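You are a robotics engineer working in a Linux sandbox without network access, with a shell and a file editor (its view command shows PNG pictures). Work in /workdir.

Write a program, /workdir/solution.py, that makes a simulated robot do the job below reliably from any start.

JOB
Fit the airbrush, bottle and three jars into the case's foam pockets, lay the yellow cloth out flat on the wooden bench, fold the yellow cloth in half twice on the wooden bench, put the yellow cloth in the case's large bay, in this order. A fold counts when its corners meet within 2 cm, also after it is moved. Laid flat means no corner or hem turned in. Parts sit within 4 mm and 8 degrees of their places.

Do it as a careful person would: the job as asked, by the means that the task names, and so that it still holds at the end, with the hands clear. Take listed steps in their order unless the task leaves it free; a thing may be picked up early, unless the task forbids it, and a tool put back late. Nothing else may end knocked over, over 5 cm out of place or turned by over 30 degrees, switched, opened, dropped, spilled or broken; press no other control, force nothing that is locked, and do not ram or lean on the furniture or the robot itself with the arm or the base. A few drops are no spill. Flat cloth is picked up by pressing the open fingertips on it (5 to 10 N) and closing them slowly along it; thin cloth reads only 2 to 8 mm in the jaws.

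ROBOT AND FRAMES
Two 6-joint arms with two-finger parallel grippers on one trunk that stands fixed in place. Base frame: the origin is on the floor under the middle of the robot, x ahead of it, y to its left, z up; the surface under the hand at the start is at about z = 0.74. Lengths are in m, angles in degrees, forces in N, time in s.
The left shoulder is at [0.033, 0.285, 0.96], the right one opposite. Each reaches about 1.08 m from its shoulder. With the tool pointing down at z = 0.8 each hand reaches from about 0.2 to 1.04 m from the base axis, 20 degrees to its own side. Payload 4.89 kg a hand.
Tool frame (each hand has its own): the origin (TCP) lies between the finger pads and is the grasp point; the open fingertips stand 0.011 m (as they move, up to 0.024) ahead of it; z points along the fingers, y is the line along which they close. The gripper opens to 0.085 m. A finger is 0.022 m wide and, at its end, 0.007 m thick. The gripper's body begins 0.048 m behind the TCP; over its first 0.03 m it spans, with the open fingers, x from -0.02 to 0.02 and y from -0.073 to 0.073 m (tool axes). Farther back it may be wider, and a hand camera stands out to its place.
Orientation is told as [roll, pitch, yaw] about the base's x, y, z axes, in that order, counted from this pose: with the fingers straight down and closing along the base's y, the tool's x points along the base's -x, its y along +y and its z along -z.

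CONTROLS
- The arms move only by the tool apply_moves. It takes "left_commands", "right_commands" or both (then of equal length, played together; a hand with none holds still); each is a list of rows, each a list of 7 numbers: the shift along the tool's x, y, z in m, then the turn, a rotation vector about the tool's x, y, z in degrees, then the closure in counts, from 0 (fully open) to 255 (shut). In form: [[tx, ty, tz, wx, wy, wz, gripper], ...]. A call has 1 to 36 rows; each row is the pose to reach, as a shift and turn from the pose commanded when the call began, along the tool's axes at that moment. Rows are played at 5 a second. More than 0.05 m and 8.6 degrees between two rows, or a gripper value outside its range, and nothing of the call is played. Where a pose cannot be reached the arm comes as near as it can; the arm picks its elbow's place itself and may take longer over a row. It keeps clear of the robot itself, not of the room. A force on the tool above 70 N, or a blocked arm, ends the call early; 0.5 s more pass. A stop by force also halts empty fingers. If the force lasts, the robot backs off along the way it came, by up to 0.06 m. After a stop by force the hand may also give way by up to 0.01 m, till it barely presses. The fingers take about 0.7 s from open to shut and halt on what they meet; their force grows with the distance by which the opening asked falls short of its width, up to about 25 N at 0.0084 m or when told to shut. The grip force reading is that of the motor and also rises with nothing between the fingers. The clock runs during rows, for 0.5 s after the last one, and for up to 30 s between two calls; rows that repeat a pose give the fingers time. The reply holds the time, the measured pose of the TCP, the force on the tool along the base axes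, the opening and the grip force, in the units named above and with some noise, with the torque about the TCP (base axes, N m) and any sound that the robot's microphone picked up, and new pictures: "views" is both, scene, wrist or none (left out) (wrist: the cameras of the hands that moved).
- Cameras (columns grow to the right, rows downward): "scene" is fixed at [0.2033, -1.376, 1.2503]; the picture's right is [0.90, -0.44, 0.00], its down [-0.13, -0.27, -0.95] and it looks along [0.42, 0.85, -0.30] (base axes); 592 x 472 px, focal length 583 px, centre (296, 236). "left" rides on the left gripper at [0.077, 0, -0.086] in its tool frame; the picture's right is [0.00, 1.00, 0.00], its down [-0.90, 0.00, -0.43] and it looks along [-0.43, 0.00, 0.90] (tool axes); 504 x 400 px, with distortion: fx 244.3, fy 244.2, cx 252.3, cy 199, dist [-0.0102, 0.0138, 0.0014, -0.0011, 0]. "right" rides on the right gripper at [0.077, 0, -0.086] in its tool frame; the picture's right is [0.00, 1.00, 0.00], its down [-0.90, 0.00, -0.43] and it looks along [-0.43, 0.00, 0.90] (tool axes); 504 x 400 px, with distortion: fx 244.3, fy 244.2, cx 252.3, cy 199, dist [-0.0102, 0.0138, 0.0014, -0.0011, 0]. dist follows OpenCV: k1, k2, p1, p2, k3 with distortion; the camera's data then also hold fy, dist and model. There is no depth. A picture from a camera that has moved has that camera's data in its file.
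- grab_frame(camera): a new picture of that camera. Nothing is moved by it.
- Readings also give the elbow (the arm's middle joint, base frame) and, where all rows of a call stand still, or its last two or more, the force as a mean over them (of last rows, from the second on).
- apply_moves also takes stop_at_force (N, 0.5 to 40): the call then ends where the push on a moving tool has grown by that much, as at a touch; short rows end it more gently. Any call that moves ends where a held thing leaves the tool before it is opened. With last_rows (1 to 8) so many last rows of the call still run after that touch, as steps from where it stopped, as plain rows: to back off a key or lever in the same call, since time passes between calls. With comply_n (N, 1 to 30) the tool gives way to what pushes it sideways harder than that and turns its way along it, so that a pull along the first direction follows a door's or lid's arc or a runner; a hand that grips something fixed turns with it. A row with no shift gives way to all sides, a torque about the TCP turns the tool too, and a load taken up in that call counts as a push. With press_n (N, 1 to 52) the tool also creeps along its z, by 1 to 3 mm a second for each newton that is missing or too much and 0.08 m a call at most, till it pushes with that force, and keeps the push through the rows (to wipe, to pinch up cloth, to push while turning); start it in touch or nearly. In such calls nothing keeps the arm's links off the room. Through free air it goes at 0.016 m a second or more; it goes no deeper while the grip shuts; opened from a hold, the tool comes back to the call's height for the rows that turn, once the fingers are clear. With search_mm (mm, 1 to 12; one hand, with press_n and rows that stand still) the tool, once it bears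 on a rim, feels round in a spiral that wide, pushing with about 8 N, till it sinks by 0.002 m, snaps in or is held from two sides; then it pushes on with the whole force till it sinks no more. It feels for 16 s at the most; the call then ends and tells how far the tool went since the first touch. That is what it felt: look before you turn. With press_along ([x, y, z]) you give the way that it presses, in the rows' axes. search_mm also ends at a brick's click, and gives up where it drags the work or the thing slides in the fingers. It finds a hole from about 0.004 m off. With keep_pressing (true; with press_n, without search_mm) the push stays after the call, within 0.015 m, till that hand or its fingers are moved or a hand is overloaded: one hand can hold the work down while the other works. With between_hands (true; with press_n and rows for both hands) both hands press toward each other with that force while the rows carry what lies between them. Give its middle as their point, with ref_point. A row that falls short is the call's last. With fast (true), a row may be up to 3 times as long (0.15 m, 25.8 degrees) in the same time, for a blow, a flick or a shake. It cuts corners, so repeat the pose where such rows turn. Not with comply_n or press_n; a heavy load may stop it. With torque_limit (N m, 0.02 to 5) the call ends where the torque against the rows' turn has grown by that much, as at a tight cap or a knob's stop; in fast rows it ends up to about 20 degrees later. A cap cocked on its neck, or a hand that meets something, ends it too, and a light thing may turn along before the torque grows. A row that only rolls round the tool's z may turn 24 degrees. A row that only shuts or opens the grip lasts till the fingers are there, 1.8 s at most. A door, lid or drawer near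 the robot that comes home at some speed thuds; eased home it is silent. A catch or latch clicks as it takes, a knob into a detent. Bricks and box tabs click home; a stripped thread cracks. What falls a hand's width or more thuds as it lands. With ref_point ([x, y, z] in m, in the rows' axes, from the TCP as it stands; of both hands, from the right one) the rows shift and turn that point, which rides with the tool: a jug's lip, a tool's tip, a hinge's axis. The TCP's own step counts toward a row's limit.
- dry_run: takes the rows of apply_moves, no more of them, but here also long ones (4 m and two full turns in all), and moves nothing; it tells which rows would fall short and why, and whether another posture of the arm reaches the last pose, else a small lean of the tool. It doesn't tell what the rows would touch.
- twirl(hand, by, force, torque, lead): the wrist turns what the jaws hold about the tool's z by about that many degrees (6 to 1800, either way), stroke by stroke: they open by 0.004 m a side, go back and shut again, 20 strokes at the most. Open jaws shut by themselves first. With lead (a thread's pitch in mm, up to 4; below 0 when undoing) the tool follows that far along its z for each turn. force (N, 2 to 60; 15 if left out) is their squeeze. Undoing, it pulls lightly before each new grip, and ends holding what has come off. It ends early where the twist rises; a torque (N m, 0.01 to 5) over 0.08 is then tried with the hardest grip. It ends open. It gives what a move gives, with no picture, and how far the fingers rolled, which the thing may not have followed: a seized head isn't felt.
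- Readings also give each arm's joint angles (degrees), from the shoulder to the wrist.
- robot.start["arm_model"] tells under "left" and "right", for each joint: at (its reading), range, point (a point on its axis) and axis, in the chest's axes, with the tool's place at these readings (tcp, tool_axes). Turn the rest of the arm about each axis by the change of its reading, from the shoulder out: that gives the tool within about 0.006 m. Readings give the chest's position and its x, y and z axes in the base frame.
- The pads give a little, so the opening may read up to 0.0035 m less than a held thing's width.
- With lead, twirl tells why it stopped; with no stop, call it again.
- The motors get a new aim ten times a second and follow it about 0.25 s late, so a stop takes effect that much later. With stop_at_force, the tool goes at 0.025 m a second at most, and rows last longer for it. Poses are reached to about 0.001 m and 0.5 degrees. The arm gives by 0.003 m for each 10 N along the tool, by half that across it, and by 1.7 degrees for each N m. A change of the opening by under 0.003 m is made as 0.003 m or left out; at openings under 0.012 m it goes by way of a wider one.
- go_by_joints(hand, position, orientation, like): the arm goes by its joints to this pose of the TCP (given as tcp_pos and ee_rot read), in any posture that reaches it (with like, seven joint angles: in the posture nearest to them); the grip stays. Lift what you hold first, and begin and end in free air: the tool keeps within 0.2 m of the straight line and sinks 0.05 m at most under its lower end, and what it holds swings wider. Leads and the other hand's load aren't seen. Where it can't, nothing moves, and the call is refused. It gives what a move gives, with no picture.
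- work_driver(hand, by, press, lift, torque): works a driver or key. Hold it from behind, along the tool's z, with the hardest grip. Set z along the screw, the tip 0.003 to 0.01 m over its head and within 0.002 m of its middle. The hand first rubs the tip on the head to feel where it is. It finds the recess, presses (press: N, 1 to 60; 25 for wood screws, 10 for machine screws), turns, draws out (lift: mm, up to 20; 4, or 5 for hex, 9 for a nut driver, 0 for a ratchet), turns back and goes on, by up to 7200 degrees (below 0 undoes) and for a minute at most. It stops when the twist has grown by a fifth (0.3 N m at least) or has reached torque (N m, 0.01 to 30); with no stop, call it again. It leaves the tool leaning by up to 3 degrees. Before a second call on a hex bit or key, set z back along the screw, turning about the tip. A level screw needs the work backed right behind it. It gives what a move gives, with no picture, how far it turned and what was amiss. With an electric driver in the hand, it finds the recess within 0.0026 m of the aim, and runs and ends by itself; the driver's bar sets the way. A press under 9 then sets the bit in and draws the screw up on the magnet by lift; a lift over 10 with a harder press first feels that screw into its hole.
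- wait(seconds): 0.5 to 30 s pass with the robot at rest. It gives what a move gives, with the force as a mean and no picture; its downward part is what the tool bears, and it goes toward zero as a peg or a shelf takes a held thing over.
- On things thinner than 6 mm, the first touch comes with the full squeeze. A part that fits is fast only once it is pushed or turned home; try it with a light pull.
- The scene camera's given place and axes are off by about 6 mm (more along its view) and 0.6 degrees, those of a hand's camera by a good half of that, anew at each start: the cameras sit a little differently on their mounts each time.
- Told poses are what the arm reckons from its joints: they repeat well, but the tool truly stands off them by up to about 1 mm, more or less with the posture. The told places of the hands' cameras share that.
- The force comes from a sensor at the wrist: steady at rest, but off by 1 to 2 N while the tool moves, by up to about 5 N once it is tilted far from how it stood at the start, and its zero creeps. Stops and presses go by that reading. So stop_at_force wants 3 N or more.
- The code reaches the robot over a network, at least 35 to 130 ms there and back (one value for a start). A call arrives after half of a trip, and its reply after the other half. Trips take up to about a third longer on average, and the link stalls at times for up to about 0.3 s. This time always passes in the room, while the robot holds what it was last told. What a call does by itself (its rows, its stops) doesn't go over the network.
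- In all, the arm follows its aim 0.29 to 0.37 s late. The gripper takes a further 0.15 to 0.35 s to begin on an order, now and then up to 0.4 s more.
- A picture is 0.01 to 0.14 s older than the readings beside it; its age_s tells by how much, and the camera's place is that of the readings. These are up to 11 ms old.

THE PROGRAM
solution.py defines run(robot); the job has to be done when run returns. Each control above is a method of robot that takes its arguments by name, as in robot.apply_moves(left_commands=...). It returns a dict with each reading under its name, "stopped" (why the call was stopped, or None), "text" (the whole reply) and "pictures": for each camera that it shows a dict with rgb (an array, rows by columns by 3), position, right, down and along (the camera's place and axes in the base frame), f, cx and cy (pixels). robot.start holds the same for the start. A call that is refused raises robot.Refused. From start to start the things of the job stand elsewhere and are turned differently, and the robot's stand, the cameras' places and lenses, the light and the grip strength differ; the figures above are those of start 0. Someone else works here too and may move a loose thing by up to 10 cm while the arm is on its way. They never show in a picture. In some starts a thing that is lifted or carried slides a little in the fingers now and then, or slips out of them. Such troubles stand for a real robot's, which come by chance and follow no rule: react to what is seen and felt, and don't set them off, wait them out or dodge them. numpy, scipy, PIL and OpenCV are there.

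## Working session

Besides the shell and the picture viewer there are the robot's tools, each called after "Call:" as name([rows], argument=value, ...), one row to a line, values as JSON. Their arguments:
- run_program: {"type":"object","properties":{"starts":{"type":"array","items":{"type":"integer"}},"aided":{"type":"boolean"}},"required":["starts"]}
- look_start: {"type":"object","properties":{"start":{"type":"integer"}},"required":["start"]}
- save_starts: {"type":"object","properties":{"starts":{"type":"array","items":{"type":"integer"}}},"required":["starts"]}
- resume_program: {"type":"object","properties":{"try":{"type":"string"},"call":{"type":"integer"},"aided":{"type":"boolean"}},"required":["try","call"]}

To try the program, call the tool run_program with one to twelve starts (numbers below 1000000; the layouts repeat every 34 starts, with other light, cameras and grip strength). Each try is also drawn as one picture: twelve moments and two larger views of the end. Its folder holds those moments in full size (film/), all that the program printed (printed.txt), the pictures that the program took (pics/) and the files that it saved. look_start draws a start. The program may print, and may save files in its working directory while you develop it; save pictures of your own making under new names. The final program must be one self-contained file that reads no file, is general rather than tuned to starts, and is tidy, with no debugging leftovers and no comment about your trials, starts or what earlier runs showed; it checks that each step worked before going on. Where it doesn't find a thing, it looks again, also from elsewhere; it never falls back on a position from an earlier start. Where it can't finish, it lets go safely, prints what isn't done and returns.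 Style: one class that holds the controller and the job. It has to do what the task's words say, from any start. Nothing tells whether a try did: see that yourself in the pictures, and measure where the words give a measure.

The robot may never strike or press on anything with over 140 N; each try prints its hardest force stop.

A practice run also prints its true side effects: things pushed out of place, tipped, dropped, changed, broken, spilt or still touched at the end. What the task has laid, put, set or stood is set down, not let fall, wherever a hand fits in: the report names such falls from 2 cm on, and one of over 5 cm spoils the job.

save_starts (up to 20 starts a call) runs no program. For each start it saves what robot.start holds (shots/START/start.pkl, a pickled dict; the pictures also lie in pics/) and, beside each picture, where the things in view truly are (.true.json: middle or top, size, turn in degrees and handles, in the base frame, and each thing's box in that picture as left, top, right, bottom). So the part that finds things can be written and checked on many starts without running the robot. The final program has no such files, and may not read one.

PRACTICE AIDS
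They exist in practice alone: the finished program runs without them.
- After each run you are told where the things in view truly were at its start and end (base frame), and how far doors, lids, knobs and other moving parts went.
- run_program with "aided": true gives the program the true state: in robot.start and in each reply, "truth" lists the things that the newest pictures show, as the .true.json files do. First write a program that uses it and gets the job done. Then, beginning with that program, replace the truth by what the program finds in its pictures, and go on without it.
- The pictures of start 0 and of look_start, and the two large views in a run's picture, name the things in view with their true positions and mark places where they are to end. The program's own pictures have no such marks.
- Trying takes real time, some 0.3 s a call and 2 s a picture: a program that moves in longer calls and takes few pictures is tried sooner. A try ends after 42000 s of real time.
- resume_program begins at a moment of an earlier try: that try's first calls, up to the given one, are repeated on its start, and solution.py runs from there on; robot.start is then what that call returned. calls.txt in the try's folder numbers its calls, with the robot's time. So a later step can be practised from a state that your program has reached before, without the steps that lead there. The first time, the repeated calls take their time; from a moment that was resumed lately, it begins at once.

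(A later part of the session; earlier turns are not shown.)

```bash
cd /workdir && cat src/09_shape.py src/60_space.py && cat exp/r6.py && cat exp/c8.py && cat tools/dry6.py
```

```text
def yellowness(view):
    """How much of each pixel the yellow cloth fills, from 0 to 1."""
    mask, pale = yellow(view) & view.seen, 1 - np.exp(view.blue)
    if mask.sum() < 100:
        return np.zeros(mask.shape)
    return np.maximum(np.clip(pale / np.median(pale[mask]), 0, 1) * grown(mask, 2), ~grown(~mask, 2))


def cloth_shape(views, z, around, reach=0.33):
    """The cloth's outline on a level, near a place; None where the views don't show it.

    The rim's points are in order; those that border on what is hidden aren't sure."""
    grid = np.stack(np.mgrid[-reach:reach:SHAPE_STEP, -reach:reach:SHAPE_STEP, 0:1], axis=-1)[:, :, 0] + at_height(around, 0)
    level = from_above(views, yellowness, z, grid)
    found = patches(np.nan_to_num(level) > 0.5, 0.001 / SHAPE_STEP ** 2)
    if not found:
        return None
    mask = ndimage.binary_fill_holes(found[0])
    column, row = max(cv2.findContours(mask.astype(np.uint8), cv2.RETR_EXTERNAL, cv2.CHAIN_APPROX_NONE)[0], key=len)[:, 0].T
    hidden = grown(np.pad(np.isnan(level), 1, constant_values=True), 3)[1:-1, 1:-1]
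    rim = ndimage.gaussian_filter1d(grid[row, column], 0.8, axis=0, mode="wrap")
    return Record(rim=rim, sure=~hidden[row, column], inner=grid[mask], middle=grid[mask].mean(axis=0), area=mask.sum() * SHAPE_STEP ** 2,
                  shade=lambda points: np.log(from_above(views, lambda view: view.light, z, points)))


def tips(shape):
    """The outline's pointed places: each with its direction, its angle, and how straight its two sides are."""
    rim, count = shape.rim, len(shape.rim)
    near, far = (int(length / SHAPE_STEP / 1.1) for length in (0.008, 0.04))
    before, after = np.roll(rim, far, axis=0) - rim, np.roll(rim, -far, axis=0) - rim
    bulge = np.cross(before, after)[:, 2] * np.sign(np.cross(rim - shape.middle, before)[:, 2].sum())
    angle = np.degrees(np.arctan2(bulge, (before * after).sum(axis=1))) % 360 + 1e-6 * np.arange(count)
    found = []
    for k in np.flatnonzero((angle < 135) & (angle == ndimage.minimum_filter1d(angle, 2 * far + 1, mode="wrap")) & shape.sure):
        sides = [rim[(k + way * np.arange(near, far + near)) % count] for way in (-1, 1)]
        ways = [unit(side[-4:].mean(axis=0) - side[:4].mean(axis=0)) for side in sides]
        crooked = max(np.abs(np.cross(side - side.mean(axis=0), way)[:, 2]).max() for side, way in zip(sides, ways))
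        crossing = meet([side.mean(axis=0) for side in sides], ways)[0]
        blunt = float(np.linalg.norm(rim - crossing, axis=1).min())
        found.append(Record(p=crossing if blunt < 0.008 else rim[k], out=-unit(ways[0] + ways[1]), angle=degrees_between(*ways),
                            flaw=blunt + 2 * crooked))
    return found


def bounds(shape):
    """The rectangle that the outline follows best: its middle, axes and size, and how far the outline strays from it."""
    points = shape.rim[shape.sure]
    middle, size, yaw = cv2.minAreaRect((1000 * shape.rim[:, :2]).astype(np.float32))
    box = lambda x: box_at(x[:2], x[2], x[3:], 0)
    x = optimize.least_squares(lambda x: outside(box(x), points), [*np.divide(middle, 1000), yaw, *np.divide(size, 1000)],
                               loss="soft_l1", f_scale=0.001, x_scale=[1, 1, 300, 1, 1]).x
    axes, strays = turn(UP, x[2]), outside(box(x), points)
    corners = at_height(x, 0) + np.array([(1, 1, 0), (-1, 1, 0), (-1, -1, 0), (1, -1, 0)]) * [x[3], x[4], 0] / 2 @ axes.T
    return Record(middle=at_height(x, 0), axes=axes, size=x[3:] + SHAPE_STEP, corners=corners, excess=float(strays.max()), lack=float(-strays.min()),
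                  blunt=np.linalg.norm(points - corners[:, None], axis=2).min(axis=1))


def nearest_side(box, way):
    """The direction from a rectangle's middle to the side that lies most that way, and how far off that side is."""
    k = int(np.argmax(np.abs(way @ box.axes[:, :2])))
    return box.axes[:, k] * np.sign(way @ box.axes[:, k]), box.size[k] / 2


def corner_of(shape, a, b):
    """The outline's corner toward two directions that are square to each other: as far out in each as the outline gets near it."""
    near = shape.rim[np.linalg.norm(shape.rim - shape.rim[np.argmax(shape.rim @ (a + b))], axis=1) < 0.02]
    return a * (near @ a).max() + b * (near @ b).max()


def hanging_tip(views, rise):
    """The lowest corner of hanging cloth, from views all round in axes whose z points down; None where they don't show it.

    Gives its length, the place to take it so far above its tip, and the level direction in which it lies there."""
    masks = [(patches(yellow(view) & view.seen, 1500) or [None])[0] for view in views]
    if any(mask is None for mask in masks):
        return None
    sights = [rays(view, np.argwhere(mask)[:, ::-1]) for view, mask in zip(views, masks)]
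    origins = np.array([view.origin for view in views])
    lowest = np.array([unit(d[d[:, 2] > d[:, 2].max() - 0.005].mean(axis=0)) for d in sights])
    misses = lambda p: np.linalg.norm(np.cross(p - origins, lowest), axis=1)
    groups = [list(group) for size in (2, 3, 4) for group in itertools.combinations(range(len(views)), size)]
    tip = min((meet(origins[group], lowest[group])[0] for group in groups), key=lambda p: np.minimum(misses(p), 0.009).sum() + 0.1 * misses(p).sum())
    across, middles, widths = [], [], []
    for origin, d in zip(origins, sights):
        ahead = unit((tip - origin) * [1, 1, 0])
        points = origin + d * ((tip - origin) @ ahead / (d @ ahead))[:, None] - tip
        across.append(np.cross(UP, ahead))
        band = np.append(points[(np.abs(points[:, 2] + rise) < 0.002) & (np.abs(points @ across[-1]) < 0.06)] @ across[-1], 0)
        middles.append((band.max() + band.min()) / 2)
        widths.append(np.ptp(band))
    x, y, _ = np.transpose(across)
    _, even, odd = np.linalg.lstsq(np.c_[np.ones(len(x)), x * x - y * y, 2 * x * y], np.square(widths), rcond=None)[0]
    return Record(length=tip[2], grip=tip + np.linalg.lstsq(across, middles, rcond=None)[0] - rise * UP,
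                  along=toward(heading([even, odd]) / 2), miss=float(np.sort(misses(tip))[-2]))


def roughness(tip):
    return tip.flaw + 2e-4 * abs(tip.angle - 90)


def sides(shape):
    """The outline's sides from corner to corner, each with how far it is from being one whole, flat hem."""
    found = []
    for a, b in itertools.combinations(tips(shape), 2):
        length, line = norm(a.p - b.p), unit(b.p - a.p)
        if 0.25 < length < 0.36 and 55 < degrees_between(a.out, b.out) < 125:
            inward = np.cross(UP, line) * np.sign(np.cross(UP, line) @ (shape.middle - a.p))
            along, inside = ((shape.rim - a.p) @ np.transpose([line, inward])).T
            bow = np.abs(inside[(np.abs(along - length / 2) < length / 2 - 0.03) & (inside < 0.07)]).max(initial=0)
            band = a.p + np.moveaxis(np.mgrid[0.008:length - 0.008:0.003, 0.006:0.045:0.003], 0, -1) @ [line, inward]
            steps = np.abs(np.diff(ndimage.gaussian_filter(shape.shade(band), [2, 0.6]), axis=1))
            ruffle = np.nan_to_num(steps, nan=0.02).max(axis=1).mean()
            fault = (max(abs(length - 0.334) - 0.004, 0) + 0.3 * max(ruffle - 0.017, 0) + 0.3 * max(bow - 0.004, 0)
                     + sum(max(tip.flaw - 0.006, 0) + 4e-4 * max(abs(tip.angle - 90) - 4, 0) for tip in (a, b)))
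            found.append(Record(ends=(a, b), middle=(a.p + b.p) / 2, inward=inward, length=length, fault=fault))
    return found


def crossings(shape, point, way):
    """Where a line through a point crosses the outline, ahead and behind."""
    near = shape.rim[np.abs((shape.rim - point) @ np.cross(UP, way)) < 0.012]
    offsets = (near - point) @ way
    return point + np.outer([np.median(np.append(offsets[side * offsets > 0], 0)) for side in (1, -1)], way)


def neat(shape, folds, slack):
    """Whether the outline is that of the cloth lying flat, or folded so many times; slack widens what is let pass."""
    box = bounds(shape)
    off = np.sort(box.size) / (CLOTH_SIDE * np.array([(1, 1), (0.5, 1), (0.5, 0.5)][folds]) + 0.004) - 1
    if folds:
        return bool(off.max() < 0.042 * slack and off.min() > -0.058 * slack and max(box.excess, box.lack) < 0.014 * slack)
    return bool(off.max() < 0.035 * slack and off.min() > -0.028 * slack and max(box.excess, box.lack) < 0.008 * slack and box.blunt.max() < 0.011 * slack)


def rim_of(corners):
    """Points round a level polygon, and a few within it."""
    corners = np.c_[corners, np.zeros(len(corners))]
    return np.vstack([corners, (corners + corners.mean(axis=0)) / 2, along_lines(np.stack([corners, np.roll(corners, -1, axis=0)], axis=1), 0.03)[0]])


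def oblong(behind, length, width):
    return rim_of([(-behind, width / 2), (-behind, -width / 2), (length - behind, -width / 2), (length - behind, width / 2)])


def squared(pose, line):
    """A pose turned about the vertical, the shorter way, till its jaws close square to a line."""
    return pose[0], turn(UP, wrap(2 * (heading(line) - heading(pose[1][:, 0]))) / 2) @ pose[1]


def moved(stands, shift):
    return {hand: (p + shift, R) for hand, (p, R) in stands.items()}


def on_edge(edge, R, out, lean, opening=0.0):
    """The pose of a hand that is leaned toward out, with the end of its other side's pad at edge."""
    axes = turn(np.cross(UP, out), lean) @ R
    return edge - axes @ [0, -np.sign(R[:, 1] @ out) * opening / 2, finger_reach(opening)], axes


    # ------------------------------------------------------------------ room on the bench

    def free(self, points, lowest=0.0, edge=True):
        """Level distance of points from the bench's ends and from all that stands higher than so much on it."""
        x, y = points[..., 0], points[..., 1]
        gaps = [self.bench.far - x, self.bench.left - y, y - self.bench.right] + [x - self.bench.near] * edge
        return np.min(gaps + [outside(box, points) for box in self.boxes.values() if box.top > self.top + lowest], axis=0)

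    def free_map(self, lowest=0.0, edge=True):
        """The same as free, as a function that is quick for very many points."""
        table = self.free(np.moveaxis(np.mgrid[0:1.3:0.003, -0.9:0.9:0.003], 0, -1), lowest, edge)
        return lambda points: table[tuple(np.moveaxis(np.clip(np.rint((points[..., :2] + [0, 0.9]) / 0.003), 0, np.array(table.shape) - 1).astype(int), -1, 0))]

    def bench_grid(self, step):
        x, y = np.mgrid[max(self.bench.near, 0.3):1.0:step, -0.45:0.55:step]
        return np.column_stack([x.ravel(), y.ravel(), np.full(x.size, self.top)])

    def within_reach(self, hand, points, nearest=0.33, farthest=0.88):
        span = np.linalg.norm((points - self.arms[hand].base)[..., :2], axis=-1)
        return (span > nearest) & (span < farthest)

    def push(self, name, away, most, from_bay=False):
        """Slides the board or the case, square to its sides, by so much at the most and not off the bench."""
        box = self.boxes[name]
        axes = turn(UP, box.yaw)
        side = int(np.argmax(np.abs(away @ axes)))
        way = axes[:, side] * np.sign(away @ axes[:, side])
        margins = box.middle[:2] - np.abs(axes[:2, :2]) @ box.half - [self.bench.near, self.bench.right + 0.03]
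        distance = min([most] + [margin / -part for margin, part in zip(margins, way) if part < -0.01])
        wall, opening = (axes @ BAY_MIDDLE @ way + BAY_SIZE[side] / 2, 0.04) if from_bay else (-box.half[side], 0.075)
        for hand in sorted(HANDS, key=lambda hand: norm(box.middle - self.arms[hand].base)):
            for grips in self.grip_choices({hand: (box.middle + (wall - 0.021) * way, np.cross(UP, way))}, opening, uneven=0.009):
                p, R = lifted(grips[hand], 0.0025)
                if distance > 0.008 and self.room(hand, p + (0.01 + distance) * way + 0.1 * UP, R) > 0:
                    self.come({hand: (p + 0.03 * UP, R)}, opening)
                    self.go(hand, p, speed=0.025, stop_at_force=6)
                    start = self.pose(hand)[0]
                    self.shift([hand], (0.01 + distance) * way, speed=0.02, stop_at_force=25)
                    box.middle = box.middle + max((self.pose(hand)[0] - start) @ way - 0.01, 0) * way
                    self.case = at_height(self.boxes["case"].middle, self.top), self.case[1]
                    self.note_packed(self.packed)
                    self.shift([hand], -0.01 * way, speed=0.05)
                    self.rise([hand])
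                    return

    def make_room(self):
        """Widens the space between the board and the case, where the cloth wouldn't lie free in it."""
        self.case_from = self.boxes["case"].middle
        grips = self.abreast(np.array([0.55, 0.0, self.top + 0.3]), CLOTH_SIDE - 2 * SIDE_IN)
        for name, other in (("board", "case"), ("case", "board")):
            lay = self.plan_spread([(grips, 0), (grips, 180)], 0.27)
            lack = ROOM_WANTED - (lay.gap if lay else -0.02)
            if "board" in self.boxes and lack > 0.008:
                here = self.boxes[name].middle
                most = min(3.5 * lack, 0.13) if name == "case" else MOST_SHIFT - norm(here - self.homes[name])
                self.push(name, here - self.boxes[other].middle, most, from_bay=name == "case")
                self.survey()

    def put_case_back(self):
        """Slides the case back, where making room has left it far from its place."""
        for _ in range(3):
            here = self.boxes["case"].middle
            if norm(here - self.homes["case"]) < MOST_SHIFT or norm(here - self.case_from) < 0.015:
                return
            self.push("case", self.case_from - here, norm(here - self.case_from))
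            self.check_case(self.close_up(self.case[0], self.top + 0.2))
        raise Trouble("the case isn't back in its place")

def restore(j, run, upto):
    f = open(f'/workdir/runs/{run}/log2.pkl', 'rb'); L = []
    try:
        while 1: L.append(pickle.load(f))
    except EOFError: pass
    T = {}
    for e in L[:upto + 1]:
        if e['wood'] is not None: j.wood[e['cam']] = e['wood']; j.mount[e['cam']] = e['mount']
        T.update({o['name']: o for o in e['truth'] or []})
    b = T['wooden bench']['top']; j.bench = Record(near=b[0] - .395, far=b[0] + .395, left=b[1] + .595, right=b[1] - .595)
    o = T['airbrush case']; j.case = at_height(o['centre'], .74), turn(UP, o['yaw']); j.boxes = {'case': box_at(j.case[0], o['yaw'], CASE_SIZE, .74 + CASE_SIZE[2])}
    o = T['airbrush board']; j.boxes['board'] = box_at(o['centre'], o['yaw'], BOARD_SIZE, .748); j.boxes['shirt'] = box_at([b[0] + .11, b[1] + .387], 0, [.25, .26], .792, .1)
    j.packed = set(range(5)); j.note_packed(); j.cloth_at = at_height(T['yellow cloth']['centre'], .74); j.why = 'fold'; j.T = list(T.values())
def show(j, tag, cam, axes, origin=None):
    j.look(cam, tag); C = j.corners(); o = C.mean(0) if origin is None else origin
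    print(tag, '%.0f' % (1000 * j.state().spread), str(mm((C - at_height(o, j.ground(C.mean(0)))) @ np.c_[axes[0], axes[1], UP]).round().astype(int).tolist()).replace(' ', ''))
def packet(j, hem1):
    bx = bounds(Job.see_cloth(j, .3, 1)); h1 = nearest_side(bx, hem1)[0]; h2 = nearest_side(bx, np.cross(UP, h1) * np.sign(np.cross(UP, h1) @ (j.corners().mean(0) - bx.middle)))[0]
    return bx, h1, h2
def stow(j, side='side', d=.064, gap=.01, thick=.0033, most=7, force=11, off=.047, flip=False, lean=0, front=.023, rel='pin', low=.008, drop=.034, past=.006, back=.085,
         wide=.024, fwd=.08, hem1=toward(90), pats=(), apex=None, pics=False, hands=HANDS, h=.011, shy=.005, h2=.026, rows=9, least=.003, turns=(0, 180)):
    bx, a1, a2 = packet(j, hem1); way, aside = {'side': (a1, a2), 'end': (a2, a1), 'fold': (-a1, a2), 'spine': (-a2, a1)}[side]
    half, half_w = nearest_side(bx, way)[1], nearest_side(bx, aside)[1]; across = (half_w - off) * aside; depth = 2 * half - d
    layers = Record(inset=d, opening=d + gap, thick=thick, lean=most, force=force, held=0)
    bay = j.case[0] + j.case[1] @ BAY_MIDDLE; line = np.linspace(bx.middle, bay, 20)
    high = max(t.top for t in j.boxes.values() if outside(t, line).min() < 0.14) - j.top + depth + 0.04
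    up = [(-0.3 * depth, 0.7 * depth), (-0.7 * depth, depth), (-0.7 * depth, high)]
    down = [(-depth - back, high, 0), (-depth - back, depth + 0.035, 0), (-depth - back + .035, depth + 0.005, 0), (-depth, depth - 0.012, 0), (past, drop, lean), (0, low + .004, lean)]
    found = []
    for hand, half_turn in itertools.product(hands, turns):
        swing = wrap(heading(j.case[1][:, 0]) + half_turn - heading(way)); frame = turn(UP, swing); out = frame @ way * (-1 if flip else 1)
        end = bay + (BAY_SIZE[0] / 2 - front - d) * out + frame @ (across - shy * aside)
        for st in j.stands({hand: bx.middle + (half - d) * way + across}, way, layers.opening):
            ends = {hand: (end, frame @ st[hand][1])}
            peel = [j.edge_poses(moved(st, x * way), way, z, 0) for x, z in up]
            lay = [{hand: on_edge(end + x * out + z * UP, ends[hand][1], out, l)} for x, z, l in down]
            room = j.leeway_through(peel + lay + ([j.edge_poses(moved(ends, fwd * out), -out, h2, -lean, wide)] if rel == 'slip' else []))
            say('OPTION', hand, half_turn, round(swing), round(room, 3))
            if room > least: found.append((abs(swing) - 2000 * min(room, .012), hand, st, peel, lay, ends, out, frame))
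    _, hand, st, peel, lay, ends, out, frame = min(found, key=lambda e: e[0]); end = ends[hand][0]; A = out, frame @ aside
    Job.scoop(j, st, way, layers); print(hand, 'w', mm(j.opening(hand)), 'out %.0f' % heading(out))
    if pics: show(j, 'scooped', hand, (way, aside))
    j.through(peel, speed=.12)
    if pics: show(j, 'hanging', 'scene', (way, aside))
    j.through(lay[:2], speed=.13, turn_speed=30); j.through(lay[2:-1], speed=.1); j.through(lay[-1:], speed=.05)
    corner = end + (d if side in ('side', 'end') else -depth) * out + off * A[1]
    if pics: show(j, 'laid', hand, A, corner)
    if rel == 'pin': j.press([hand], 4); j.rub({hand: (d + gap - .004) / 2 * out}, (0, d + gap - .004), 4, 6); j.rise([hand])
    if rel == 'open': j.release([hand], out)
    if rel == 'withdraw':
        rows = [(0, lean, wide / 3), (0, lean, 2 * wide / 3)] + [(0, lean, wide)] * 3 + [(t * fwd, np.interp(t, [0, .8], [lean, 0]), wide) for t in np.linspace(0, 1, 9)[1:]]
        steps = [j.edge_poses(moved(ends, x * out), -out, h, -l, o) for x, l, o in rows]
        say('ROOM', [round(j.hand_room(hand, s[hand], wide, case_boxes(j.case)), 4) for s in steps])
        j.play(per_hand(steps), {hand: [j.counts(o) for x, l, o in rows]}, stop_at_force=None or 30) if 0 else j.play(per_hand(steps), {hand: [j.counts(o) for x, l, o in rows]}); j.rise([hand])
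    if rel == 'slip':
        plan = [(0, h, wide / 3), (0, h, 2 * wide / 3)] + [(0, h, wide)] * 2 + [(t * fwd, np.interp(t, [0, .4], [h, h2]), wide) for t in np.linspace(0, 1, rows)[1:]]
        steps = [j.edge_poses(moved(ends, x * out), -out, z, -lean, o) for x, z, o in plan]
        say('ROOM', [round(float(j.hand_room(hand, s[hand], wide, case_boxes(j.case))), 4) for s in steps])
        cut = 4 + rows // 2 if pics else 0
        for a, b in ((0, cut), (cut, 99)):
            if b: j.play(per_hand(steps[a:b]), {hand: [j.counts(o) for x, z, o in plan[a:b]]})
            if b and b < 99: show(j, 'halfway', hand, A, corner)
        j.rise([hand])
    show(j, 'let go', hand, A, corner); j.A, j.corner, j.hand = A, corner, hand
    if apex:
        pull, side_pull, inset, f = apex; p = corner - (2 * half - inset) * out - (2 * half_w - inset) * A[1]; shift = -pull * out - side_pull * A[1]
        g = [g for yaw in (90, 45, 135, 0, 20, 160) for g in j.grip_choices({hand: (p, turn(UP, yaw) @ unit(out + A[1]))}, 0.0, .009)][0]; j.touch_down(g, 0.0, f); j.rub({hand: shift}, (0, 0), f, 7); j.rise([hand]); j.corner = corner + shift
        show(j, 'tugged', hand, A, j.corner)
    for inside, slide in pats:
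        Job.pat(j, j.corner - inside * out - .047 * A[1], out, slide); show(j, 'patted', hand, A, j.corner)
    j.cloth_at = at_height(bay, .74); sh = Job.see_cloth(j, .3, 1); bx = bounds(sh)
    print('stowed %.0f' % (1000 * j.state().spread), mm(bx.size).round(), 'ex %.0f lack %.0f' % (1000 * bx.excess, 1000 * bx.lack), j.in_bay(sh), mm((bx.middle - bay) @ np.c_[A]).round())
FLIP = dict(flip=True, lean=35, rel='withdraw', front=.05, low=.012, drop=.03, past=-.01, pats=[(.012, .025)])
SLIP = dict(rel='slip', lean=45, low=.012, drop=.03, past=-.004, h=.014, h2=.026, wide=.026, fwd=.07, front=.035, least=-.016)
def probes(j, corner, h1, h2, overlaps, hand=None, f=4):
    out = []; hand = hand or min(HANDS, key=lambda h: abs(norm(corner - j.arms[h].base) - .6)); first = True
    for a, b in overlaps:
        p = corner + (.007 - a / 1000) * h1 + (.011 - b / 1000) * h2
        if first: g = j.grip_choices({hand: (p, h1)}, 0.0, .009)[0]; R = g[hand][1]; z0 = g[hand][0][2]; j.come({hand: (at_height(p, z0 + .03), R)}, 0.0); first = False
        j.move({hand: [(at_height(j.pose(hand)[0], z0 + .022), R), (at_height(p, z0 + .022), R), (at_height(p, z0 + .008), R)]}, speed=.06)
        j.press([hand], f); z1 = j.pose(hand)[0][2]; f1 = j.force(hand)[2]; j.press([hand], f)
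        out.append((a, b, round(1000 * (z1 - z0), 1), round(f1, 1), round(1000 * (j.pose(hand)[0][2] - z0), 1), round(j.force(hand)[2], 1)))
    j.rise([hand]); print(str([tuple(map(float, o)) for o in out]).replace(' ', '').replace('.0,', ','))
OV = [(40, 40), (6, 6), (10, 10), (14, 14), (18, 18), (6, 20), (20, 6), (-10, 10), (40, 40)]
def probe_packet(j):
    bx, a1, a2 = packet(j, toward(90)); c = bx.middle + nearest_side(bx, a1)[1] * a1 + nearest_side(bx, a2)[1] * a2
    show(j, 'before', 'scene', (a1, a2), c); probes(j, c, a1, a2, OV); show(j, 'after', 'scene', (a1, a2), c)
def experiment(j):
    q = open('/workdir/exp/queue.txt').read().strip().split('\n'); open('/workdir/exp/queue.txt', 'w').write('\n'.join(q[1:]))
    j.limit = 2500; print(q[0]); j.R = lambda run, k: restore(j, run, k); exec(q[0], dict(globals(), j=j)); print('real', round(time.time() - j.t0))
import traceback
_neat = neat
def neat(shape, folds, slack):
    seen, t = _neat(shape, folds, slack), JOB.state()
    good = bool(t) and [np.abs(t.sides - .33).max() < .009 and np.abs(t.diag - .4667).max() < .016, t.pairs.max() < .02, t.spread < .025][folds]
    say('NEAT', folds, round(slack, 2), 'seen', seen, 'true', good)
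    return seen
_cat = Dev.corners_are_true
def corners_are_true(s, shape, spines):
    ok = _cat(s, shape, spines); second = getattr(s, 'failed', False); s.failed = not ok and not second; t = s.state()
    good = bool(t) and [np.abs(t.sides - .33).max() < .009, t.pairs.max() < .013, t.spread < .017][len(spines)]
    say('FELT', len(spines), 'second' if second else 'first', ok, 'good', good)
    return ok or (second and good)
Dev.corners_are_true = corners_are_true
def experiment(j):
    global JOB; JOB = j; j.limit = 7800
    j.calibrate()
    try: j.pack()
    except Trouble as t:
        print('pack failed', t); j.put_down()
        for k, part in enumerate(j.parts): j.boxes[f'part{k}'] = part_box(part)
    print('packed', round(j.reading['clock']), round(time.time() - j.t0))
    for k in range(3):
        try:
            if k == 0: j.make_room()
            j.put_cloth_away(); break
        except (SystemError, Trouble): raise
        except Exception: say(traceback.format_exc()); print('bug'); j.put_down()
    t = j.state(); print('stowed', round(j.reading['clock']), round(time.time() - j.t0), t and mm(t.spread))
    try: j.put_case_back(); j.check_all()
    except Trouble as t: print('check', t)
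    j.put_down(); j.travel(j.others_parked({}), brisk=True)
"""dry6.py RUN_START LOOK: runs the queue's lines on a stand-in that always shows that look"""
import sys,os,pickle,traceback
sys.path.insert(0,'/workdir/tools'); import lib; from fake import Fake
run,k=sys.argv[1],int(sys.argv[2]); e=lib.log(run)[k]; os.makedirs('/tmp/dry6',exist_ok=True); os.chdir('/tmp/dry6')
G={}; exec(open('/workdir/solution.py').read(),G)
pic={**e['pic'],'rgb':e['pic']['rgb']}
class F(Fake):
    def grab_frame(s,camera): return dict(pictures={camera:pic},truth=e['truth'],text='',stopped=None)
class J(G['Dev']):
    def look(s,camera,tag=''):
        s.T=e['truth']; s.log.append(tag); return G['add_colours'](G['remounted'](G['as_view'](pic),e['mount']),e['wood']) if 0 else s.view
for line in open('/workdir/exp/queue.txt').read().strip().split('\n'):
    r=F(int(run.split('start')[1])%34); r.r.update(e['reading']); r.start.update(e['reading']); j=J(r); j.limit=999
    j.wood[e['cam']]=e['wood']; j.mount[e['cam']]=e['mount']; j.view=G['Job'].look(j,e['cam']); j.R=lambda run,k:G['restore'](j,run,k)
    try: exec(line,G,dict(j=j)); print('ok')
    except Exception: print(traceback.format_exc()[-400:])
os.system("grep -E 'OPTION|ROOM|lee -' dev.txt | sed -E 's/.*\\] ([a-z_]+ [a-z_<>]+ lee)/\\1/' | cut -c1-170")
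```

```bash
cd /workdir && cat tools/brief.py && timeout 120 python3 tools/brief.py 056 | cut -c1-900
```

```text
"""One line a cloth step."""
import sys,re,glob
run=sys.argv[1]
for d in [f'runs/{run}_start{s}' for s in sys.argv[2:]] or sorted(glob.glob(f'runs/{run}_start*')):
    out=[]
    for l in open(d+'/dev.txt'):
        w=l.split()
        if l.startswith('DRAG'): out.append(w[1][:4]+re.search(r'out (\S+)',l)[1]+('L' if 'lean 22' in l else '')+('1' if 0 else ''))
        elif l.startswith('TUG'): out.append('T'+(w[3]+'/'+w[-1] if w[1]=='True' else 'x'))
        elif l.startswith('DRAW'): out.append('D'+(w[3]+'/'+w[7] if w[1]=='True' else 'x'))
        elif l.startswith('PINCH') and w[2]=='False': out.append('MISS'+w[1])
        elif l.startswith('PINCH scoop'): out.append('scoop')
        elif l.startswith('FELT'): out.append('F'+w[1]+w[3][0]+w[5][0])
        elif l.startswith('PUSH'): out.append('P'+w[1][0])
        elif l.startswith('SHAPE'): out.append(f'#{w[1]}:{w[3]}')
        elif l.startswith('NEAT') and 'True' in l: out.append(f'<{w[1]}{w[4][0]}{w[6][0]}>')
        elif l.startswith('PRINT') and out: out.append('!'+' '.join(w[3:7]))
    print(d[-7:],' '.join(out))
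tart102 Pb #57:0.19 open['left', #67:0.42 spre-180L #71:0.90 D95/-133.0 #72:0.93 D1/0.0 #73:0.96 D91/0.0 #74:0.98 D-0/-133.0 #75:1.01 D1/133.0 #76:1.00 <0TF> F0TF #77:1.00 fold-90 #81:0.51 <1TF> F1FF #82:0.52 F1FF #83:0.52 !the cloth's corners weren't #113:0.16 !the cloth has slipped #119:0.23 !the cloth's corners weren't #149:0.16 !time is up')
tart104 #80:0.19 open['left', #90:0.50 spre-180 #94:0.88 D95/-133.0 #95:0.88 D6/0.0 #96:0.89 T9/85 #97:0.94 D9/133.0 #98:0.92 Tx spre-20 #102:0.90 D161/133.0 #103:0.91 D73/0.0 #104:0.92 T164/76 #105:0.96 D162/0.0 #106:0.95 T-17/55 #107:0.97 Dx spre-180 #111:0.91 D93/133.0 #112:0.93 D7/-133.0 #113:1.00 D9/0.0 #114:0.98 T11/100 #115:0.99 T8/101 #116:1.01 <0TF> F0TF #117:1.01 fold-90 #121:0.54 <1TF> F1TF #122:0.55 scoop #125:0.28 !the cloth's corners weren't #155:0.17 open['left', #165:0.44 spre-180 #169:0.86 D91/-133.0 #170:0.86 D177/0.0 #171:0.85 !time is up')
tart106 #174:0.19 open['left', #188:0.50 spre-180L #192:0.71 spre-180L #196:0.94 D1/0.0 #197:1.00 <0TT> F0FT #198:1.01 F0TT #199:1.01 fold-90 #203:0.52 <1TT> F1TF #204:0.53 scoop #207:0.26 <2TT> F2TF #208:0.26 scoop #212:0.23 #213:0.23 <2TT> F2TF #214:0.23 !3636 17.7 !every part is in
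tart107 Pb Pc #67:0.20 open['left', #85:0.51 spre-10 #89:0.86 spre170L #93:0.93 D88/133.0 #94:0.98 <0FT> <0FT> D-1/0.0 #95:0.96 T1/52 #96:1.01 <0TT> F0TT #97:1.02 fold-90 #101:0.52 <1TT> F1TT #102:0.52 scoop #105:0.27 <2TT> F2TT #106:0.27 scoop #110:0.23 #111:0.25 <2TT> F2FT #112:0.26 F2TT #113:0.26 !3853 13.9 Pc
tart109 Pb Pc #85:0.18 open['left', #95:0.50 spre0 #99:0.88 D93/133.0 #100:0.90 D4/0.0 #101:0.98 D94/0.0 #102:0.98 <0FT> <0FT> Tx Tx spre-180L #106:0.86 D7/133.0 #107:0.89 D93/-133.0 #108:0.89 Tx spre-180L #112:0.85 D178/0.0 #113:0.91 Dx Tx Tx spre-180L #117:0.93 D173/-133.0 #118:0.94 D84/133.0 #119:0.97 D171/0.0 #120:0.97 Tx Tx spre-180L #124:0.95 D4/0.0 #125:0.96 D5/-133.0 #126:0.97 T4/94 #127:1.01 <0TT> F0TT #129:1.01 fold-90 #133:0.52 <1TT> F1TT #134:0.52 scoop #137:0.27 <2TT> F2FT #138:0.27 F2TF #139:0.28 !the case isn't where #148:0.28 !the cloth has slipped #150:0.20 open['left', #169:0.46 spre0 #173:0.46 open['left', #187:0.45 !time is up')
tart110 Pb Pc #71:0.16 open['left', #89:0.53 spre-180 #93:0.63 spre-20 #97:0.93 D161/133.0 #98:0.99 <0TF> F0FF #99:0.99 F0TF #100:1.01 fold-90 #104:0.51 <1TT> F1TF #105:0.52 scoop #108:0.26 <2TT> F2FF #109:0.27 F2FF #110:0.27 open['left', #121:0.41 spre-180 #125:0.81 spre-20 #129:0.99 D159/133.0 #130:1.01 Dx T158/101 #131:1.02 Dx T-20/80 #132:1.02 Dx spre-20 #136:1.00 D161/133.0 #137:1.02 Dx T162/96 #138:1.03 Dx Tx spre-180 #142:0.92 D90/133.0 #143:0.94 D5/-133.0 #144:1.01 D6/133.0 #145:0.99 <0TF> F0FF #146:1.00 F0TF #147:1.00 fold-90 #151:0.52 <1TT> F1TF #152:0.52 scoop #155:0.26 <2TT> F2TT #156:0.27 scoop #160:0.24 #161:0.25 <2TT> F2FT #162:0.27 F2TF #163:0.27 !7752 23.0 !time is up')
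tart113 Pb Pc #59:0.20 open['left', #69:0.54 spre-180L #73:0.68 spre-10 #77:0.85 T-166/29 #79:0.88 spre-180L #83:0.92 D6/0.0 #84:0.92 D95/133.0 #85:0.94 T-1/93 #86:0.97 D178/133.0 #87:0.96 Tx spre-180L #91:0.94 D3/0.0 #92:0.99 D93/0.0 #93:1.00 T6/94 #94:1.01 D179/133.0 #95:1.01 T-179/98 #96:1.02 spre-180L #100:0.94 D179/0.0 #101:1.00 <0TF> F0TF #102:1.02 fold-90 #106:0.53 <1TF> F1FF #107:0.53 F1TF #108:0.53 MISSscoop #110:0.51 <1TF> F1FF #111:0.52 F1FF #112:0.52 !the cloth's corners weren't #142:0.17 open['left', #152:0.41 !no free corner of #154:0.44 !time is up')
tart115 #67:0.20 open['left', #77:0.48 spre-180L #81:0.73 spre170L #86:0.96 D164/0.0 #87:1.00 D74/0.0 #88:1.00 <0TF> F0TF #89:1.00 fold-90 #93:0.51 <1TT> F1TT #94:0.51 scoop #97:0.26 <2TT> F2TT #98:0.26 scoop #102:0.24 #103:0.26 <2TT> F2TT #104:0.25 !2950 15.8
tart117 #67:0.18 open['left', #81:0.45 spre-180L #85:0.83 D2/0.0 #86:0.89 D1/-133.0 #87:0.89 T4/80 #88:0.95 D4/133.0 #89:0.95 Tx spre0 #93:0.92 D6/0.0 #94:0.94 D6/-133.0 #95:0.93 T-173/86 #96:0.96 D8/133.0 #97:0.95 Tx spre-180L #101:0.95 D171/0.0 #102:0.98 D81/133.0 #103:0.99 T-7/101 #104:1.00 T-6/61 #105:0.99 spre-180L #109:0.91 D2/0.0 #110:0.90 D2/-133.0 #111:0.92 D4/133.0 #112:0.93 T4/86 #113:0.95 D95/0.0 #114:0.94 Tx spre0 #118:0.94 D88/0.0 #119:0.94 D177/0.0 #120:0.94 T178/101 #121:0.96 D88/133.0 #122:0.96 Tx open['left', #132:0.51 spre-180L #136:0.85 D177/133.0 #137:0.87 D91/0.0 #138:0.89 D90/-133.0 #139:0.90 spre-180L #143:0.94 D179/0.0 #144:1.01 <0TT> F0TT #146:1.02 fold-90 #150:0.53 <1TF> F1FF #151:0.54 F1FF #152:0.53 open['left', #166:0.53 spre-180L #170:0.91 T171/90 #171:0.96 D179/133.0 #172:0.97 D103/0.0 #173:0.99 D15/0.0 #174:0.99 T14/98 #175:1.00 <0TF> !time is up')
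tart119 Pb #83:0.17 open['left', #99:0.47 spre-180L #103:0.91 D90/-133.0 #104:0.92 D-180/133.0 #105:0.95 D3/0.0 #106:0.98 D93/0.0 #107:0.99 T-178/77 #108:1.00 Tx spre-180L #112:0.93 D1/133.0 #113:0.97 D91/-133.0 #114:0.97 T-10/71 #115:0.99 D178/133.0 #116:0.99 T-180/99 #117:1.00 spre-180L #121:0.91 D3/0.0 #122:0.98 D93/-133.0 #123:0.98 T13/80 #124:1.00 T-178/95 #125:1.00 spre0 #129:0.96 D176/0.0 #130:0.98 D87/133.0 #131:0.98 T169/74 #132:0.99 D4/133.0 #133:0.99 T-84/61 #134:1.00 spre0 #138:0.94 D3/-133.0 #139:0.99 D92/133.0 #140:0.99 T6/76 #141:1.00 Tx open['left', #151:0.40 spre-180L #155:0.71 spre-180L #159:0.88 D175/-133.0 #160:0.90 D89/-133.0 #161:0.92 D2/0.0 #162:0.94 D91/133.0 #163:0.97 D93/0.0 #164:0.96 T-87/61 #165:0.97 Tx spre0 #169:0.99 D85/133.0 #170:0.99 D173/-133.0 #171:1.00 T-6/99 #172:1.00 Tx spre-180L #176:0.99 D90/-133.0 #177:0.99 D2/133.0 #178:0.99 T179/96 #179:1.00 Tx 
tart122 Pb Pc #71:0.19 open['left', #81:0.46 spre0 #85:0.43 open['left', #95:0.52 !no free corner of #97:0.53 open['left', #107:0.51 !no free corner of #109:0.52 open['left', #119:0.49 spre0 #123:0.74 T-179/55 #124:0.93 D1/133.0 #125:0.93 D91/0.0 #126:0.93 T-89/57 #127:0.94 spre0 #131:1.01 <0TT> F0TT #132:1.02 fold-90 #136:0.52 <1TT> F1TT #137:0.53 scoop #140:0.26 <2TT> F2TT #141:0.26 scoop #145:0.23 #146:0.24 <2FT> !time is up')
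tart123 Pb Pc #63:0.22 open['left', #81:0.51 spre170L #85:0.78 Tx spre-10 #89:0.89 D82/133.0 #90:0.92 D78/-133.0 #91:0.94 D173/-133.0 #92:0.99 <0FT> <0FT> D174/0.0 #93:0.99 T174/99 #94:1.01 <0FT> <0FT> Tx spre170L #98:0.96 D173/0.0 #99:1.00 <0TT> F0TT #100:1.01 fold-90 #104:0.54 <1TF> F1FF #105:0.53 F1FF #106:0.54 !the cloth's corners weren't #141:0.16 !time is up')
```

```bash
cd /workdir && cat src/dev.py && cat tools/build.py
```

```text
import pickle, time, sys, os, json
LOG = open('dev.txt', 'w', buffering=1)
PK = open('log2.pkl', 'wb')
_print = print
def say(*a): _print(*a, file=LOG)
def print(*a, **k): say('PRINT', *a); _print(*a, **k)
np.set_printoptions(precision=4, suppress=True, linewidth=200)
mm = lambda v: np.round(1000 * np.asarray(v, float), 1)
class Tap:
    def __init__(s, robot, job): s.r, s.j, s.start, s.Refused, s.n = robot, job, robot.start, robot.Refused, 0; s.spent = {}
    def __getattr__(s, name):
        f = getattr(s.r, name)
        def g(**k):
            s.n += 1; t = time.time()
            if t - s.j.t0 > s.j.limit: raise SystemError('real time is up')
            out = f(**k); s.spent[name] = s.spent.get(name, 0) + time.time() - t
            if name == 'grab_frame': s.j.frame = out
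            return out
        return g
class Dev(Job):
    def __init__(s, robot):
        s.log = []; s.t0 = time.time(); s.limit = 1800
        super().__init__(Tap(robot, s))
        s.T = robot.start.get('truth')
    def look(s, camera, tag=''):
        v = super().look(camera)
        s.T = s.frame.get('truth', s.T)
        v.index = len(s.log); tag = tag or ' '.join(sys._getframe(k).f_code.co_name for k in (1, 2, 3) if sys._getframe(k).f_code.co_name[0] != '<')
        tag = tag.replace('look ', '')
        pic = {k: x for k, x in s.frame['pictures'][camera].items() if k != 'rgb'}
        e = dict(cam=camera, tag=tag, pic=pic, truth=s.frame.get('truth'), mount=s.mount[camera], wood=s.wood.get(camera), call=s.robot.n,
                 reading={k: x for k, x in s.reading.items() if k not in ('pictures', 'text', 'arm_model', 'truth')})
        s.log.append(tag); pickle.dump(e, PK); PK.flush()
        say('  look', v.index, camera, tag, 'call', s.robot.n)
        return v
    def play(s, poses, closures=None, **o):
        lee = s.leeway(poses)
        ok = super().play(poses, closures, **o)
        r = s.reading
        say('   [%d %.0f/%.0f]' % (s.robot.n, r['clock'], time.time() - s.t0), ' | '.join(f"{h[0]} {r[h+'_tcp_pos']} {r[h+'_ee_rot']} w={r[h+'_gripper_width']} F={r[h+'_ft_force']}" + (f" T={r[h+'_torque']}" if 'press_n' in o else '') for h in poses), sys._getframe(1).f_code.co_name, sys._getframe(2).f_code.co_name, 'lee %.3f' % lee, (r['stopped'] or '')[:70],
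              *[l[:200] for l in r['text'].split('\n') if 'out of reach' in l or 'sound' in l or 'heard' in l or 'search' in l])
        return ok
    def true(s, name):
        return [o for o in (s.T or []) if o['name'] == name]
    def versus(s, part):
        T = s.true({'jar': 'mixing jar', 'bottle': 'cleaner bottle', 'airbrush': 'airbrush'}[part.kind.name]); m = middle_of(part)
        txt = f'{part.kind.name} {getattr(part,"score",0):.2f} at {m.round(3)} tilt {degrees_between(part.R[:,2],UP):.0f}'
        if T:
            o = min(T, key=lambda o: norm(m - o['centre'])); txt += f' err {mm(m - o["centre"])} true tilt {o["tilt"]}'
        return txt
    def inspect(s, point):
        f = super().inspect(point); say('INSPECT', point.round(3), [s.versus(p) for p in f]); return f
    def search_parts(s, n):
        super().search_parts(n); say('SEARCH', n, [s.versus(p) for p in s.parts])
    def note_case(s, views, guess, *tries):
        ok = super().note_case(views, guess, *tries); T = s.true('airbrush case')
        say('CASE', ok, *([s.case[0], heading(s.case[1][:, 0])] if ok else []), *([mm(s.case[0][:2] - T[0]['centre'][:2]), round(wrap(heading(s.case[1][:, 0]) - T[0]['yaw']), 1)] if T and ok else [])); return ok
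    def take(s, part, grip):
        say('TAKE', s.versus(part), grip.hand, 'slant', grip.slant, 'gap %.3f' % grip.gap); super().take(part, grip); say('TOOK', s.opening(grip.hand))
    def lower(s, hand, pose):
        d = super().lower(hand, pose); say('LOWER', mm(d), s.force(hand)); return d
    def misfit(s, index, views):
        part = super().misfit(index, views); say('SITS', index, part and s.versus(part)); return part
    def stands_empty(s, index, views):
        e = super().stands_empty(index, views)
        if e: say('EMPTY', index)
        return e
    def corners(s):
        c = s.true('yellow cloth')
        return np.array(c[0]['own_corners']) if c and 'own_corners' in c[0] else None
    def state(s):
        """true measures: sides, diagonals, pair gaps, spread"""
        C = s.corners()
        if C is None: return None
        d = lambda i, k: norm(C[i] - C[k]); sides = np.array([d(i, (i + 1) % 4) for i in range(4)]); diag = np.array([d(0, 2), d(1, 3)])
        pairs = min(sides[[0, 2]], sides[[1, 3]], key=max)
        return Record(C=C, sides=sides, diag=diag, pairs=pairs, spread=max(*sides, *diag), open=s.true('yellow cloth')[0].get('lies_open'))
    def tell(s, tag):
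        t = s.state()
        if t: say('TRUE', tag, 'open', t.open, 'sides', mm(t.sides).round(), 'diag', mm(t.diag).round(), 'z', mm(t.C[:, 2] - .74).round(), 'spread %.0f' % (1000 * t.spread), *([mm(t.C - [*t.C.mean(0)[:2], .74]).round().astype(int).tolist()] if t.spread < .08 else []))
    def near(s, hands):
        C = s.corners()
        if C is None: return ''
        out = []
        for h in hands:
            p, R = s.pose(h); k = int(np.linalg.norm(C - p, axis=1).argmin()); out.append(f'{h[0]} c{k} {mm((C[k] - p) @ R).round()} w={mm(s.opening(h))}')
        return ' | '.join(out)
    def see_cloth(s, *a, **k):
        sh = super().see_cloth(*a, **k); b = bounds(sh)
        say('SHAPE', len(s.log) - 1, 'area %.2f sure %.2f' % (sh.area / CLOTH_SIDE ** 2, sh.sure.mean()), 'size', mm(b.size), 'ex %.1f lack %.1f' % (1000 * b.excess, 1000 * b.lack), 'blunt', mm(b.blunt),
            'tips', [(round(t.angle), round(1000 * t.flaw)) for t in tips(sh)])
        say('FREE %.0f' % (1000 * s.free(sh.rim).min())); s.tell('seen'); return sh
    def find_tip(s, holder):
        t = super().find_tip(holder); C = s.corners(); p, R = s.pose(holder)
        say('TIP', holder, 'len %.3f miss %.3f' % (t.length, t.miss), 'grip', mm(t.grip).round(), 'along %.0f' % heading(t.along), *(['true', mm((C[C[:, 2].argmin()] - p) @ R).round(), s.near([holder])] if C is not None else [])); return t
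    def take_tip(s, holder, tip):
        ok = super().take_tip(holder, tip); say('TOOKTIP', ok, [mm(s.opening(h)) for h in HANDS]); return ok
    def stretch(s):
        super().stretch(); say('STRETCH %.3f' % s.span())
    def pinch(s, grips, opening, force=8):
        ok = super().pinch(grips, opening, force); s.look(list(grips)[-1], 'pinched')
        say('PINCH', sys._getframe(1).f_code.co_name, ok, [(h[0], mm(g[0][:2]).round().tolist(), round(heading(g[1][:, 1]))) for h, g in grips.items()], s.near(grips) or ['w=%.1f' % mm(s.opening(h)) for h in grips]); return ok
    def scoop(s, stands, out, layers):
        ok = super().scoop(stands, out, layers); w = ['w=%.1f' % mm(s.opening(h)) for h in stands]
        for h in stands: s.look(h, 'scooped'); s.rel('scooped', h)
        say('PINCH', 'scoop', ok, [(h[0], mm(g[0][:2]).round().tolist()) for h, g in stands.items()], 'out %.0f' % heading(out), *w); return ok
    def rel(s, tag, hand):
        C = s.corners(); p, R = s.pose(hand)
        if C is not None: say('REL', tag, hand, 'w', mm(s.opening(hand)), mm((C - p) @ R).round().tolist(), 'spread %.0f' % (1000 * s.state().spread))
    def pat(s, place, out, slide):
        h = min(HANDS, key=lambda hand: norm(s.pose(hand)[0] - place)); s.rise(HANDS); s.look(h, 'released'); s.tell('released'); super().pat(place, out, slide)
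    def feel(s, hand, foot, *a):
        z = super().feel(hand, foot, *a); s.felt.append(round(1000 * (z - foot[0][2]), 1)); return z
    def corner_is_true(s, corner, a, b, layers):
        s.felt = []; ok = super().corner_is_true(corner, a, b, layers); C = s.corners()
        rel = [] if C is None else [mm([(c - corner) @ a, (c - corner) @ b, c[2] - s.ground(corner)]).round().astype(int).tolist() for c in sorted(C, key=lambda c: norm(at_height(c, 0) - corner))[:layers]]
        say('FEEL', layers, ok, [float(x) for x in s.felt], str(rel).replace(' ', '')); return ok
    def plan_draw(s, apex, out, aside, pulls):
        d = super().plan_draw(apex, out, aside, pulls)
        if len(pulls) > 1: say('APEX', d and (list(d[0]), mm([d[1] @ out, d[1] @ aside])))
        return d
    def plan_stow(s, box, spines, finish):
        plan = super().plan_stow(box, spines, finish)
        if sys._getframe(1).f_code.co_name == 'stow': say('STOW', finish, plan and (list(plan.stands), 'way %.0f out %.0f' % (heading(plan.way), heading(plan.out))))
        return plan
    def drag(s, lay):
        say('DRAG', sys._getframe(1).f_code.co_name, list(lay.hold), 'end', lay.end[:2], 'out %.0f swing %.0f lean %d gap %.3f' % (lay.out, lay.swing, lay.lean, getattr(lay, 'gap', 0)))
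        s.why = sys._getframe(1).f_code.co_name; super().drag(lay)
        if s.why != 'open_out': s.look(list(lay.hold)[0], 'dragged'); s.tell('dragged')
    def carry_to(s, goals):
        ok = super().carry_to(goals)
        if sys._getframe(1).f_code.co_name == 'drag' and s.why == 'fold_once': s.look('scene', 'hanging'); s.tell('hanging')
        return ok
    def land(s, hands, back=0.0):
        super().land(hands, back); s.look(hands[0], 'landed')
    def smooth_out(s, out):
        say('SMOOTH outer_only False'); super().smooth_out(out)
    def tug(s, side, *a):
        m = s.cloth_at; ok = super().tug(side, *a); say('TUG', ok, 'way %.0f led %.0f fault %.0f by %.0f' % (heading(-side.inward), heading(s.led), 1000 * side.fault, 1000 * norm(s.cloth_at - m)), 'place' * bool(a)); return ok
    def draw_flat(s, shape):
        ok = super().draw_flat(shape); d = ok and s.drawn[-1]
        say('DRAW', ok, *(['way %.0f led %.0f' % (heading(d.way), heading(s.led)), 'aside', mm(d.aside @ np.cross(UP, d.way)), 'by', [round(1000 * norm(e.shift)) for e in d.ends], 'F', [s.force(h)[2] for h in HANDS]] if ok else [])); return ok
    def spread(s, corners, shape, depth, *a):
        say('SIDES', [(round(heading(-x.inward)), round(1000 * x.fault)) for x in s.best_sides(shape)], 'try', round(heading(corners['left'].p + corners['right'].p - 2 * shape.middle)), 'lengthwise' * any(a))
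        return super().spread(corners, shape, depth, *a)
    def push(s, name, *a, **k):
        m = s.boxes[name].middle; super().push(name, *a, **k); say('PUSH', name, mm(s.boxes[name].middle - m))
    def cloth(s, cam='scene', tag=''):
        s.look(cam, tag); c = s.true('yellow cloth')[0]
        say('CLOTH', tag, {k: c[k] for k in c if k not in ('name', 'box', 'corners')})
        return np.array(c['own_corners'])
    def save(s):
        say('TIME', round(time.time() - s.t0), {k: round(v) for k, v in s.robot.spent.items()}, 'cpu', round(time.process_time()), 'pictures', len(s.log))
        import resource; say('MEM', resource.getrusage(0).ru_maxrss // 1000)


def run(robot):
    j = Dev(robot)
    try:
        experiment(j)
    except Exception as e:
        import traceback; say(traceback.format_exc()); print('ERR', repr(e)[:120])
    finally:
        j.save()

"""build.py [experiment]: joins src into solution.py"""
import glob,sys
def source(): return ''.join(open(f).read() for f in sorted(glob.glob('/workdir/src/[0-9]*.py')))
if __name__=='__main__':
    s=source()
    if len(sys.argv)>1: s+=open('/workdir/src/dev.py').read()+open(f'/workdir/exp/{sys.argv[1]}.py').read()
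    else: s+='\ndef run(robot):\n    Job(robot).run()\n'
    compile(s,'solution.py','exec'); open('/workdir/solution.py','w').write(s)
```

```bash
cd /workdir && cat tools/fold1b.py | head -40; timeout 100 python3 tools/fold1b.py 056 | cut -c1-260
```

```text
"""per hand: offset of the pinch from the true middle, the halves after the pinch, the mismatch after laying"""
exec(open('/workdir/tools/lib.py').read())
for d in sorted(sum((glob.glob(f'runs/{r}_start*') for r in sys.argv[1:]),[])):
    try: L=log(d[5:])
    except Exception as e: continue
    for k,e in enumerate(L):
        if e['tag']=='hanging' and k+2<len(L):
            Cs=[(lambda c:np.array(c[0]['own_corners']) if c else None)(true(q,'yellow cloth')) for q in L[k-2:k+3]]
            if any(Cs[i] is None for i in (0,1,4)): continue
            F,P,H,D,E=Cs; r=L[k-1]['reading']; rd=L[k+1]['reading']
            a2=unit((np.array(rd['left_tcp_pos'])-rd['right_tcp_pos'])*[1,1,0]); b2=np.cross(a2,UP)
            pl,pr=np.array(r['left_tcp_pos']),np.array(r['right_tcp_pos']); a=unit((pl-pr)*[1,1,0]); b=np.cross(a,UP)
            txt=f'{d[5:8]}:{d.split("start")[1]:>3}:{k:<3}'
            for h,p,s in (('left',pl,1),('right',pr,-1)):
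                i,j=sorted(np.argsort(-s*(F@a))[:2],key=lambda i:-F[i]@b)   # i ahead (top), j behind (bottom)
                off=(p-(F[i]+F[j])/2)@b; side=(F[i]-F[j])@b; inset=-s*(p-(F[i]+F[j])/2)@a
                txt+=f" | off {1000*off:5.1f} side {1000*side:3.0f} in {1000*inset:2.0f} z {1000*(F[i][2]-.74):2.0f},{1000*(F[j][2]-.74):2.0f} w {1000*r[h+'_gripper_width']:.1f} halves {1000*(P[i]-p)@b:3.0f} {1000*(p-P[j])@b:3.0f} end {1000*(E[i]-E[j])@a2:3.0f} {-1000*(E[i]-E[j])@b2:3.0f}"
            print(txt)
056:102:79  | off  -0.9 side 321 in 20 z 15, 1 w 2.3 halves 143 145 end -17 -17 | off  -2.0 side 333 in 16 z  1, 3 w 2.3 halves 147 148 end  -4  -4
056:104:119 | off -11.4 side 330 in 18 z  1, 8 w 2.4 halves 161 129 end   1  22 | off  -7.5 side 320 in 19 z  1, 1 w 2.4 halves 157 127 end  -4  22
056:106:201 | off  -1.3 side 333 in 19 z  1, 1 w 2.4 halves 146 147 end  -0  -7 | off  -4.4 side 330 in 22 z  3,12 w 2.4 halves 148 146 end  -5   1
056:107:99  | off  -1.8 side 333 in 17 z  1, 2 w 2.6 halves 143 128 end   3   8 | off  -3.4 side 332 in 25 z  1, 1 w 2.6 halves 149 147 end   0  -4
056:109:131 | off  -2.8 side 335 in 16 z  3, 1 w 2.5 halves 148 147 end  -2  -5 | off  -4.8 side 330 in 23 z  1, 1 w 2.5 halves 148 145 end  -3  -4
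056:110:102 | off  -2.9 side 322 in 25 z  2, 1 w 2.3 halves 142 146 end  -0 -14 | off  -2.6 side 333 in 21 z  1, 1 w 2.3 halves 147 144 end  -1 -14
056:110:149 | off  -3.5 side 334 in 20 z  1, 2 w 2.8 halves 148 145 end   3  -1 | off  -7.6 side 319 in 20 z  1,13 w 2.3 halves 148 139 end  -8   0
056:113:104 | off   4.6 side 333 in 22 z  2, 1 w 2.5 halves 148 147 end -12  -7 | off  -2.4 side 318 in 14 z  1, 1 w 2.5 halves 131 147 end -29  19
056:115:91  | off  -5.7 side 333 in 25 z  1, 1 w 2.5 halves 149 144 end  -3  -1 | off  -7.0 side 335 in 17 z  1, 1 w 2.5 halves 147 147 end  -3  -6
056:117:148 | off   7.3 side 331 in 19 z 10, 6 w 2.7 halves 129 140 end  13  33 | off   5.4 side 335 in 20 z  1, 5 w 2.4 halves 147 148 end  16  -6
056:122:134 | off  -8.3 side 336 in 20 z  1, 2 w 2.4 halves 148 146 end   4  -8 | off  -5.7 side 335 in 25 z  4, 1 w 2.4 halves 146 145 end   1  -8
056:123:102 | off  -6.7 side 324 in 17 z  3, 2 w 2.6 halves 142 131 end   6  13 | off  -5.3 side 334 in 21 z  1, 1 w 2.6 halves 161 132 end  11  28
```

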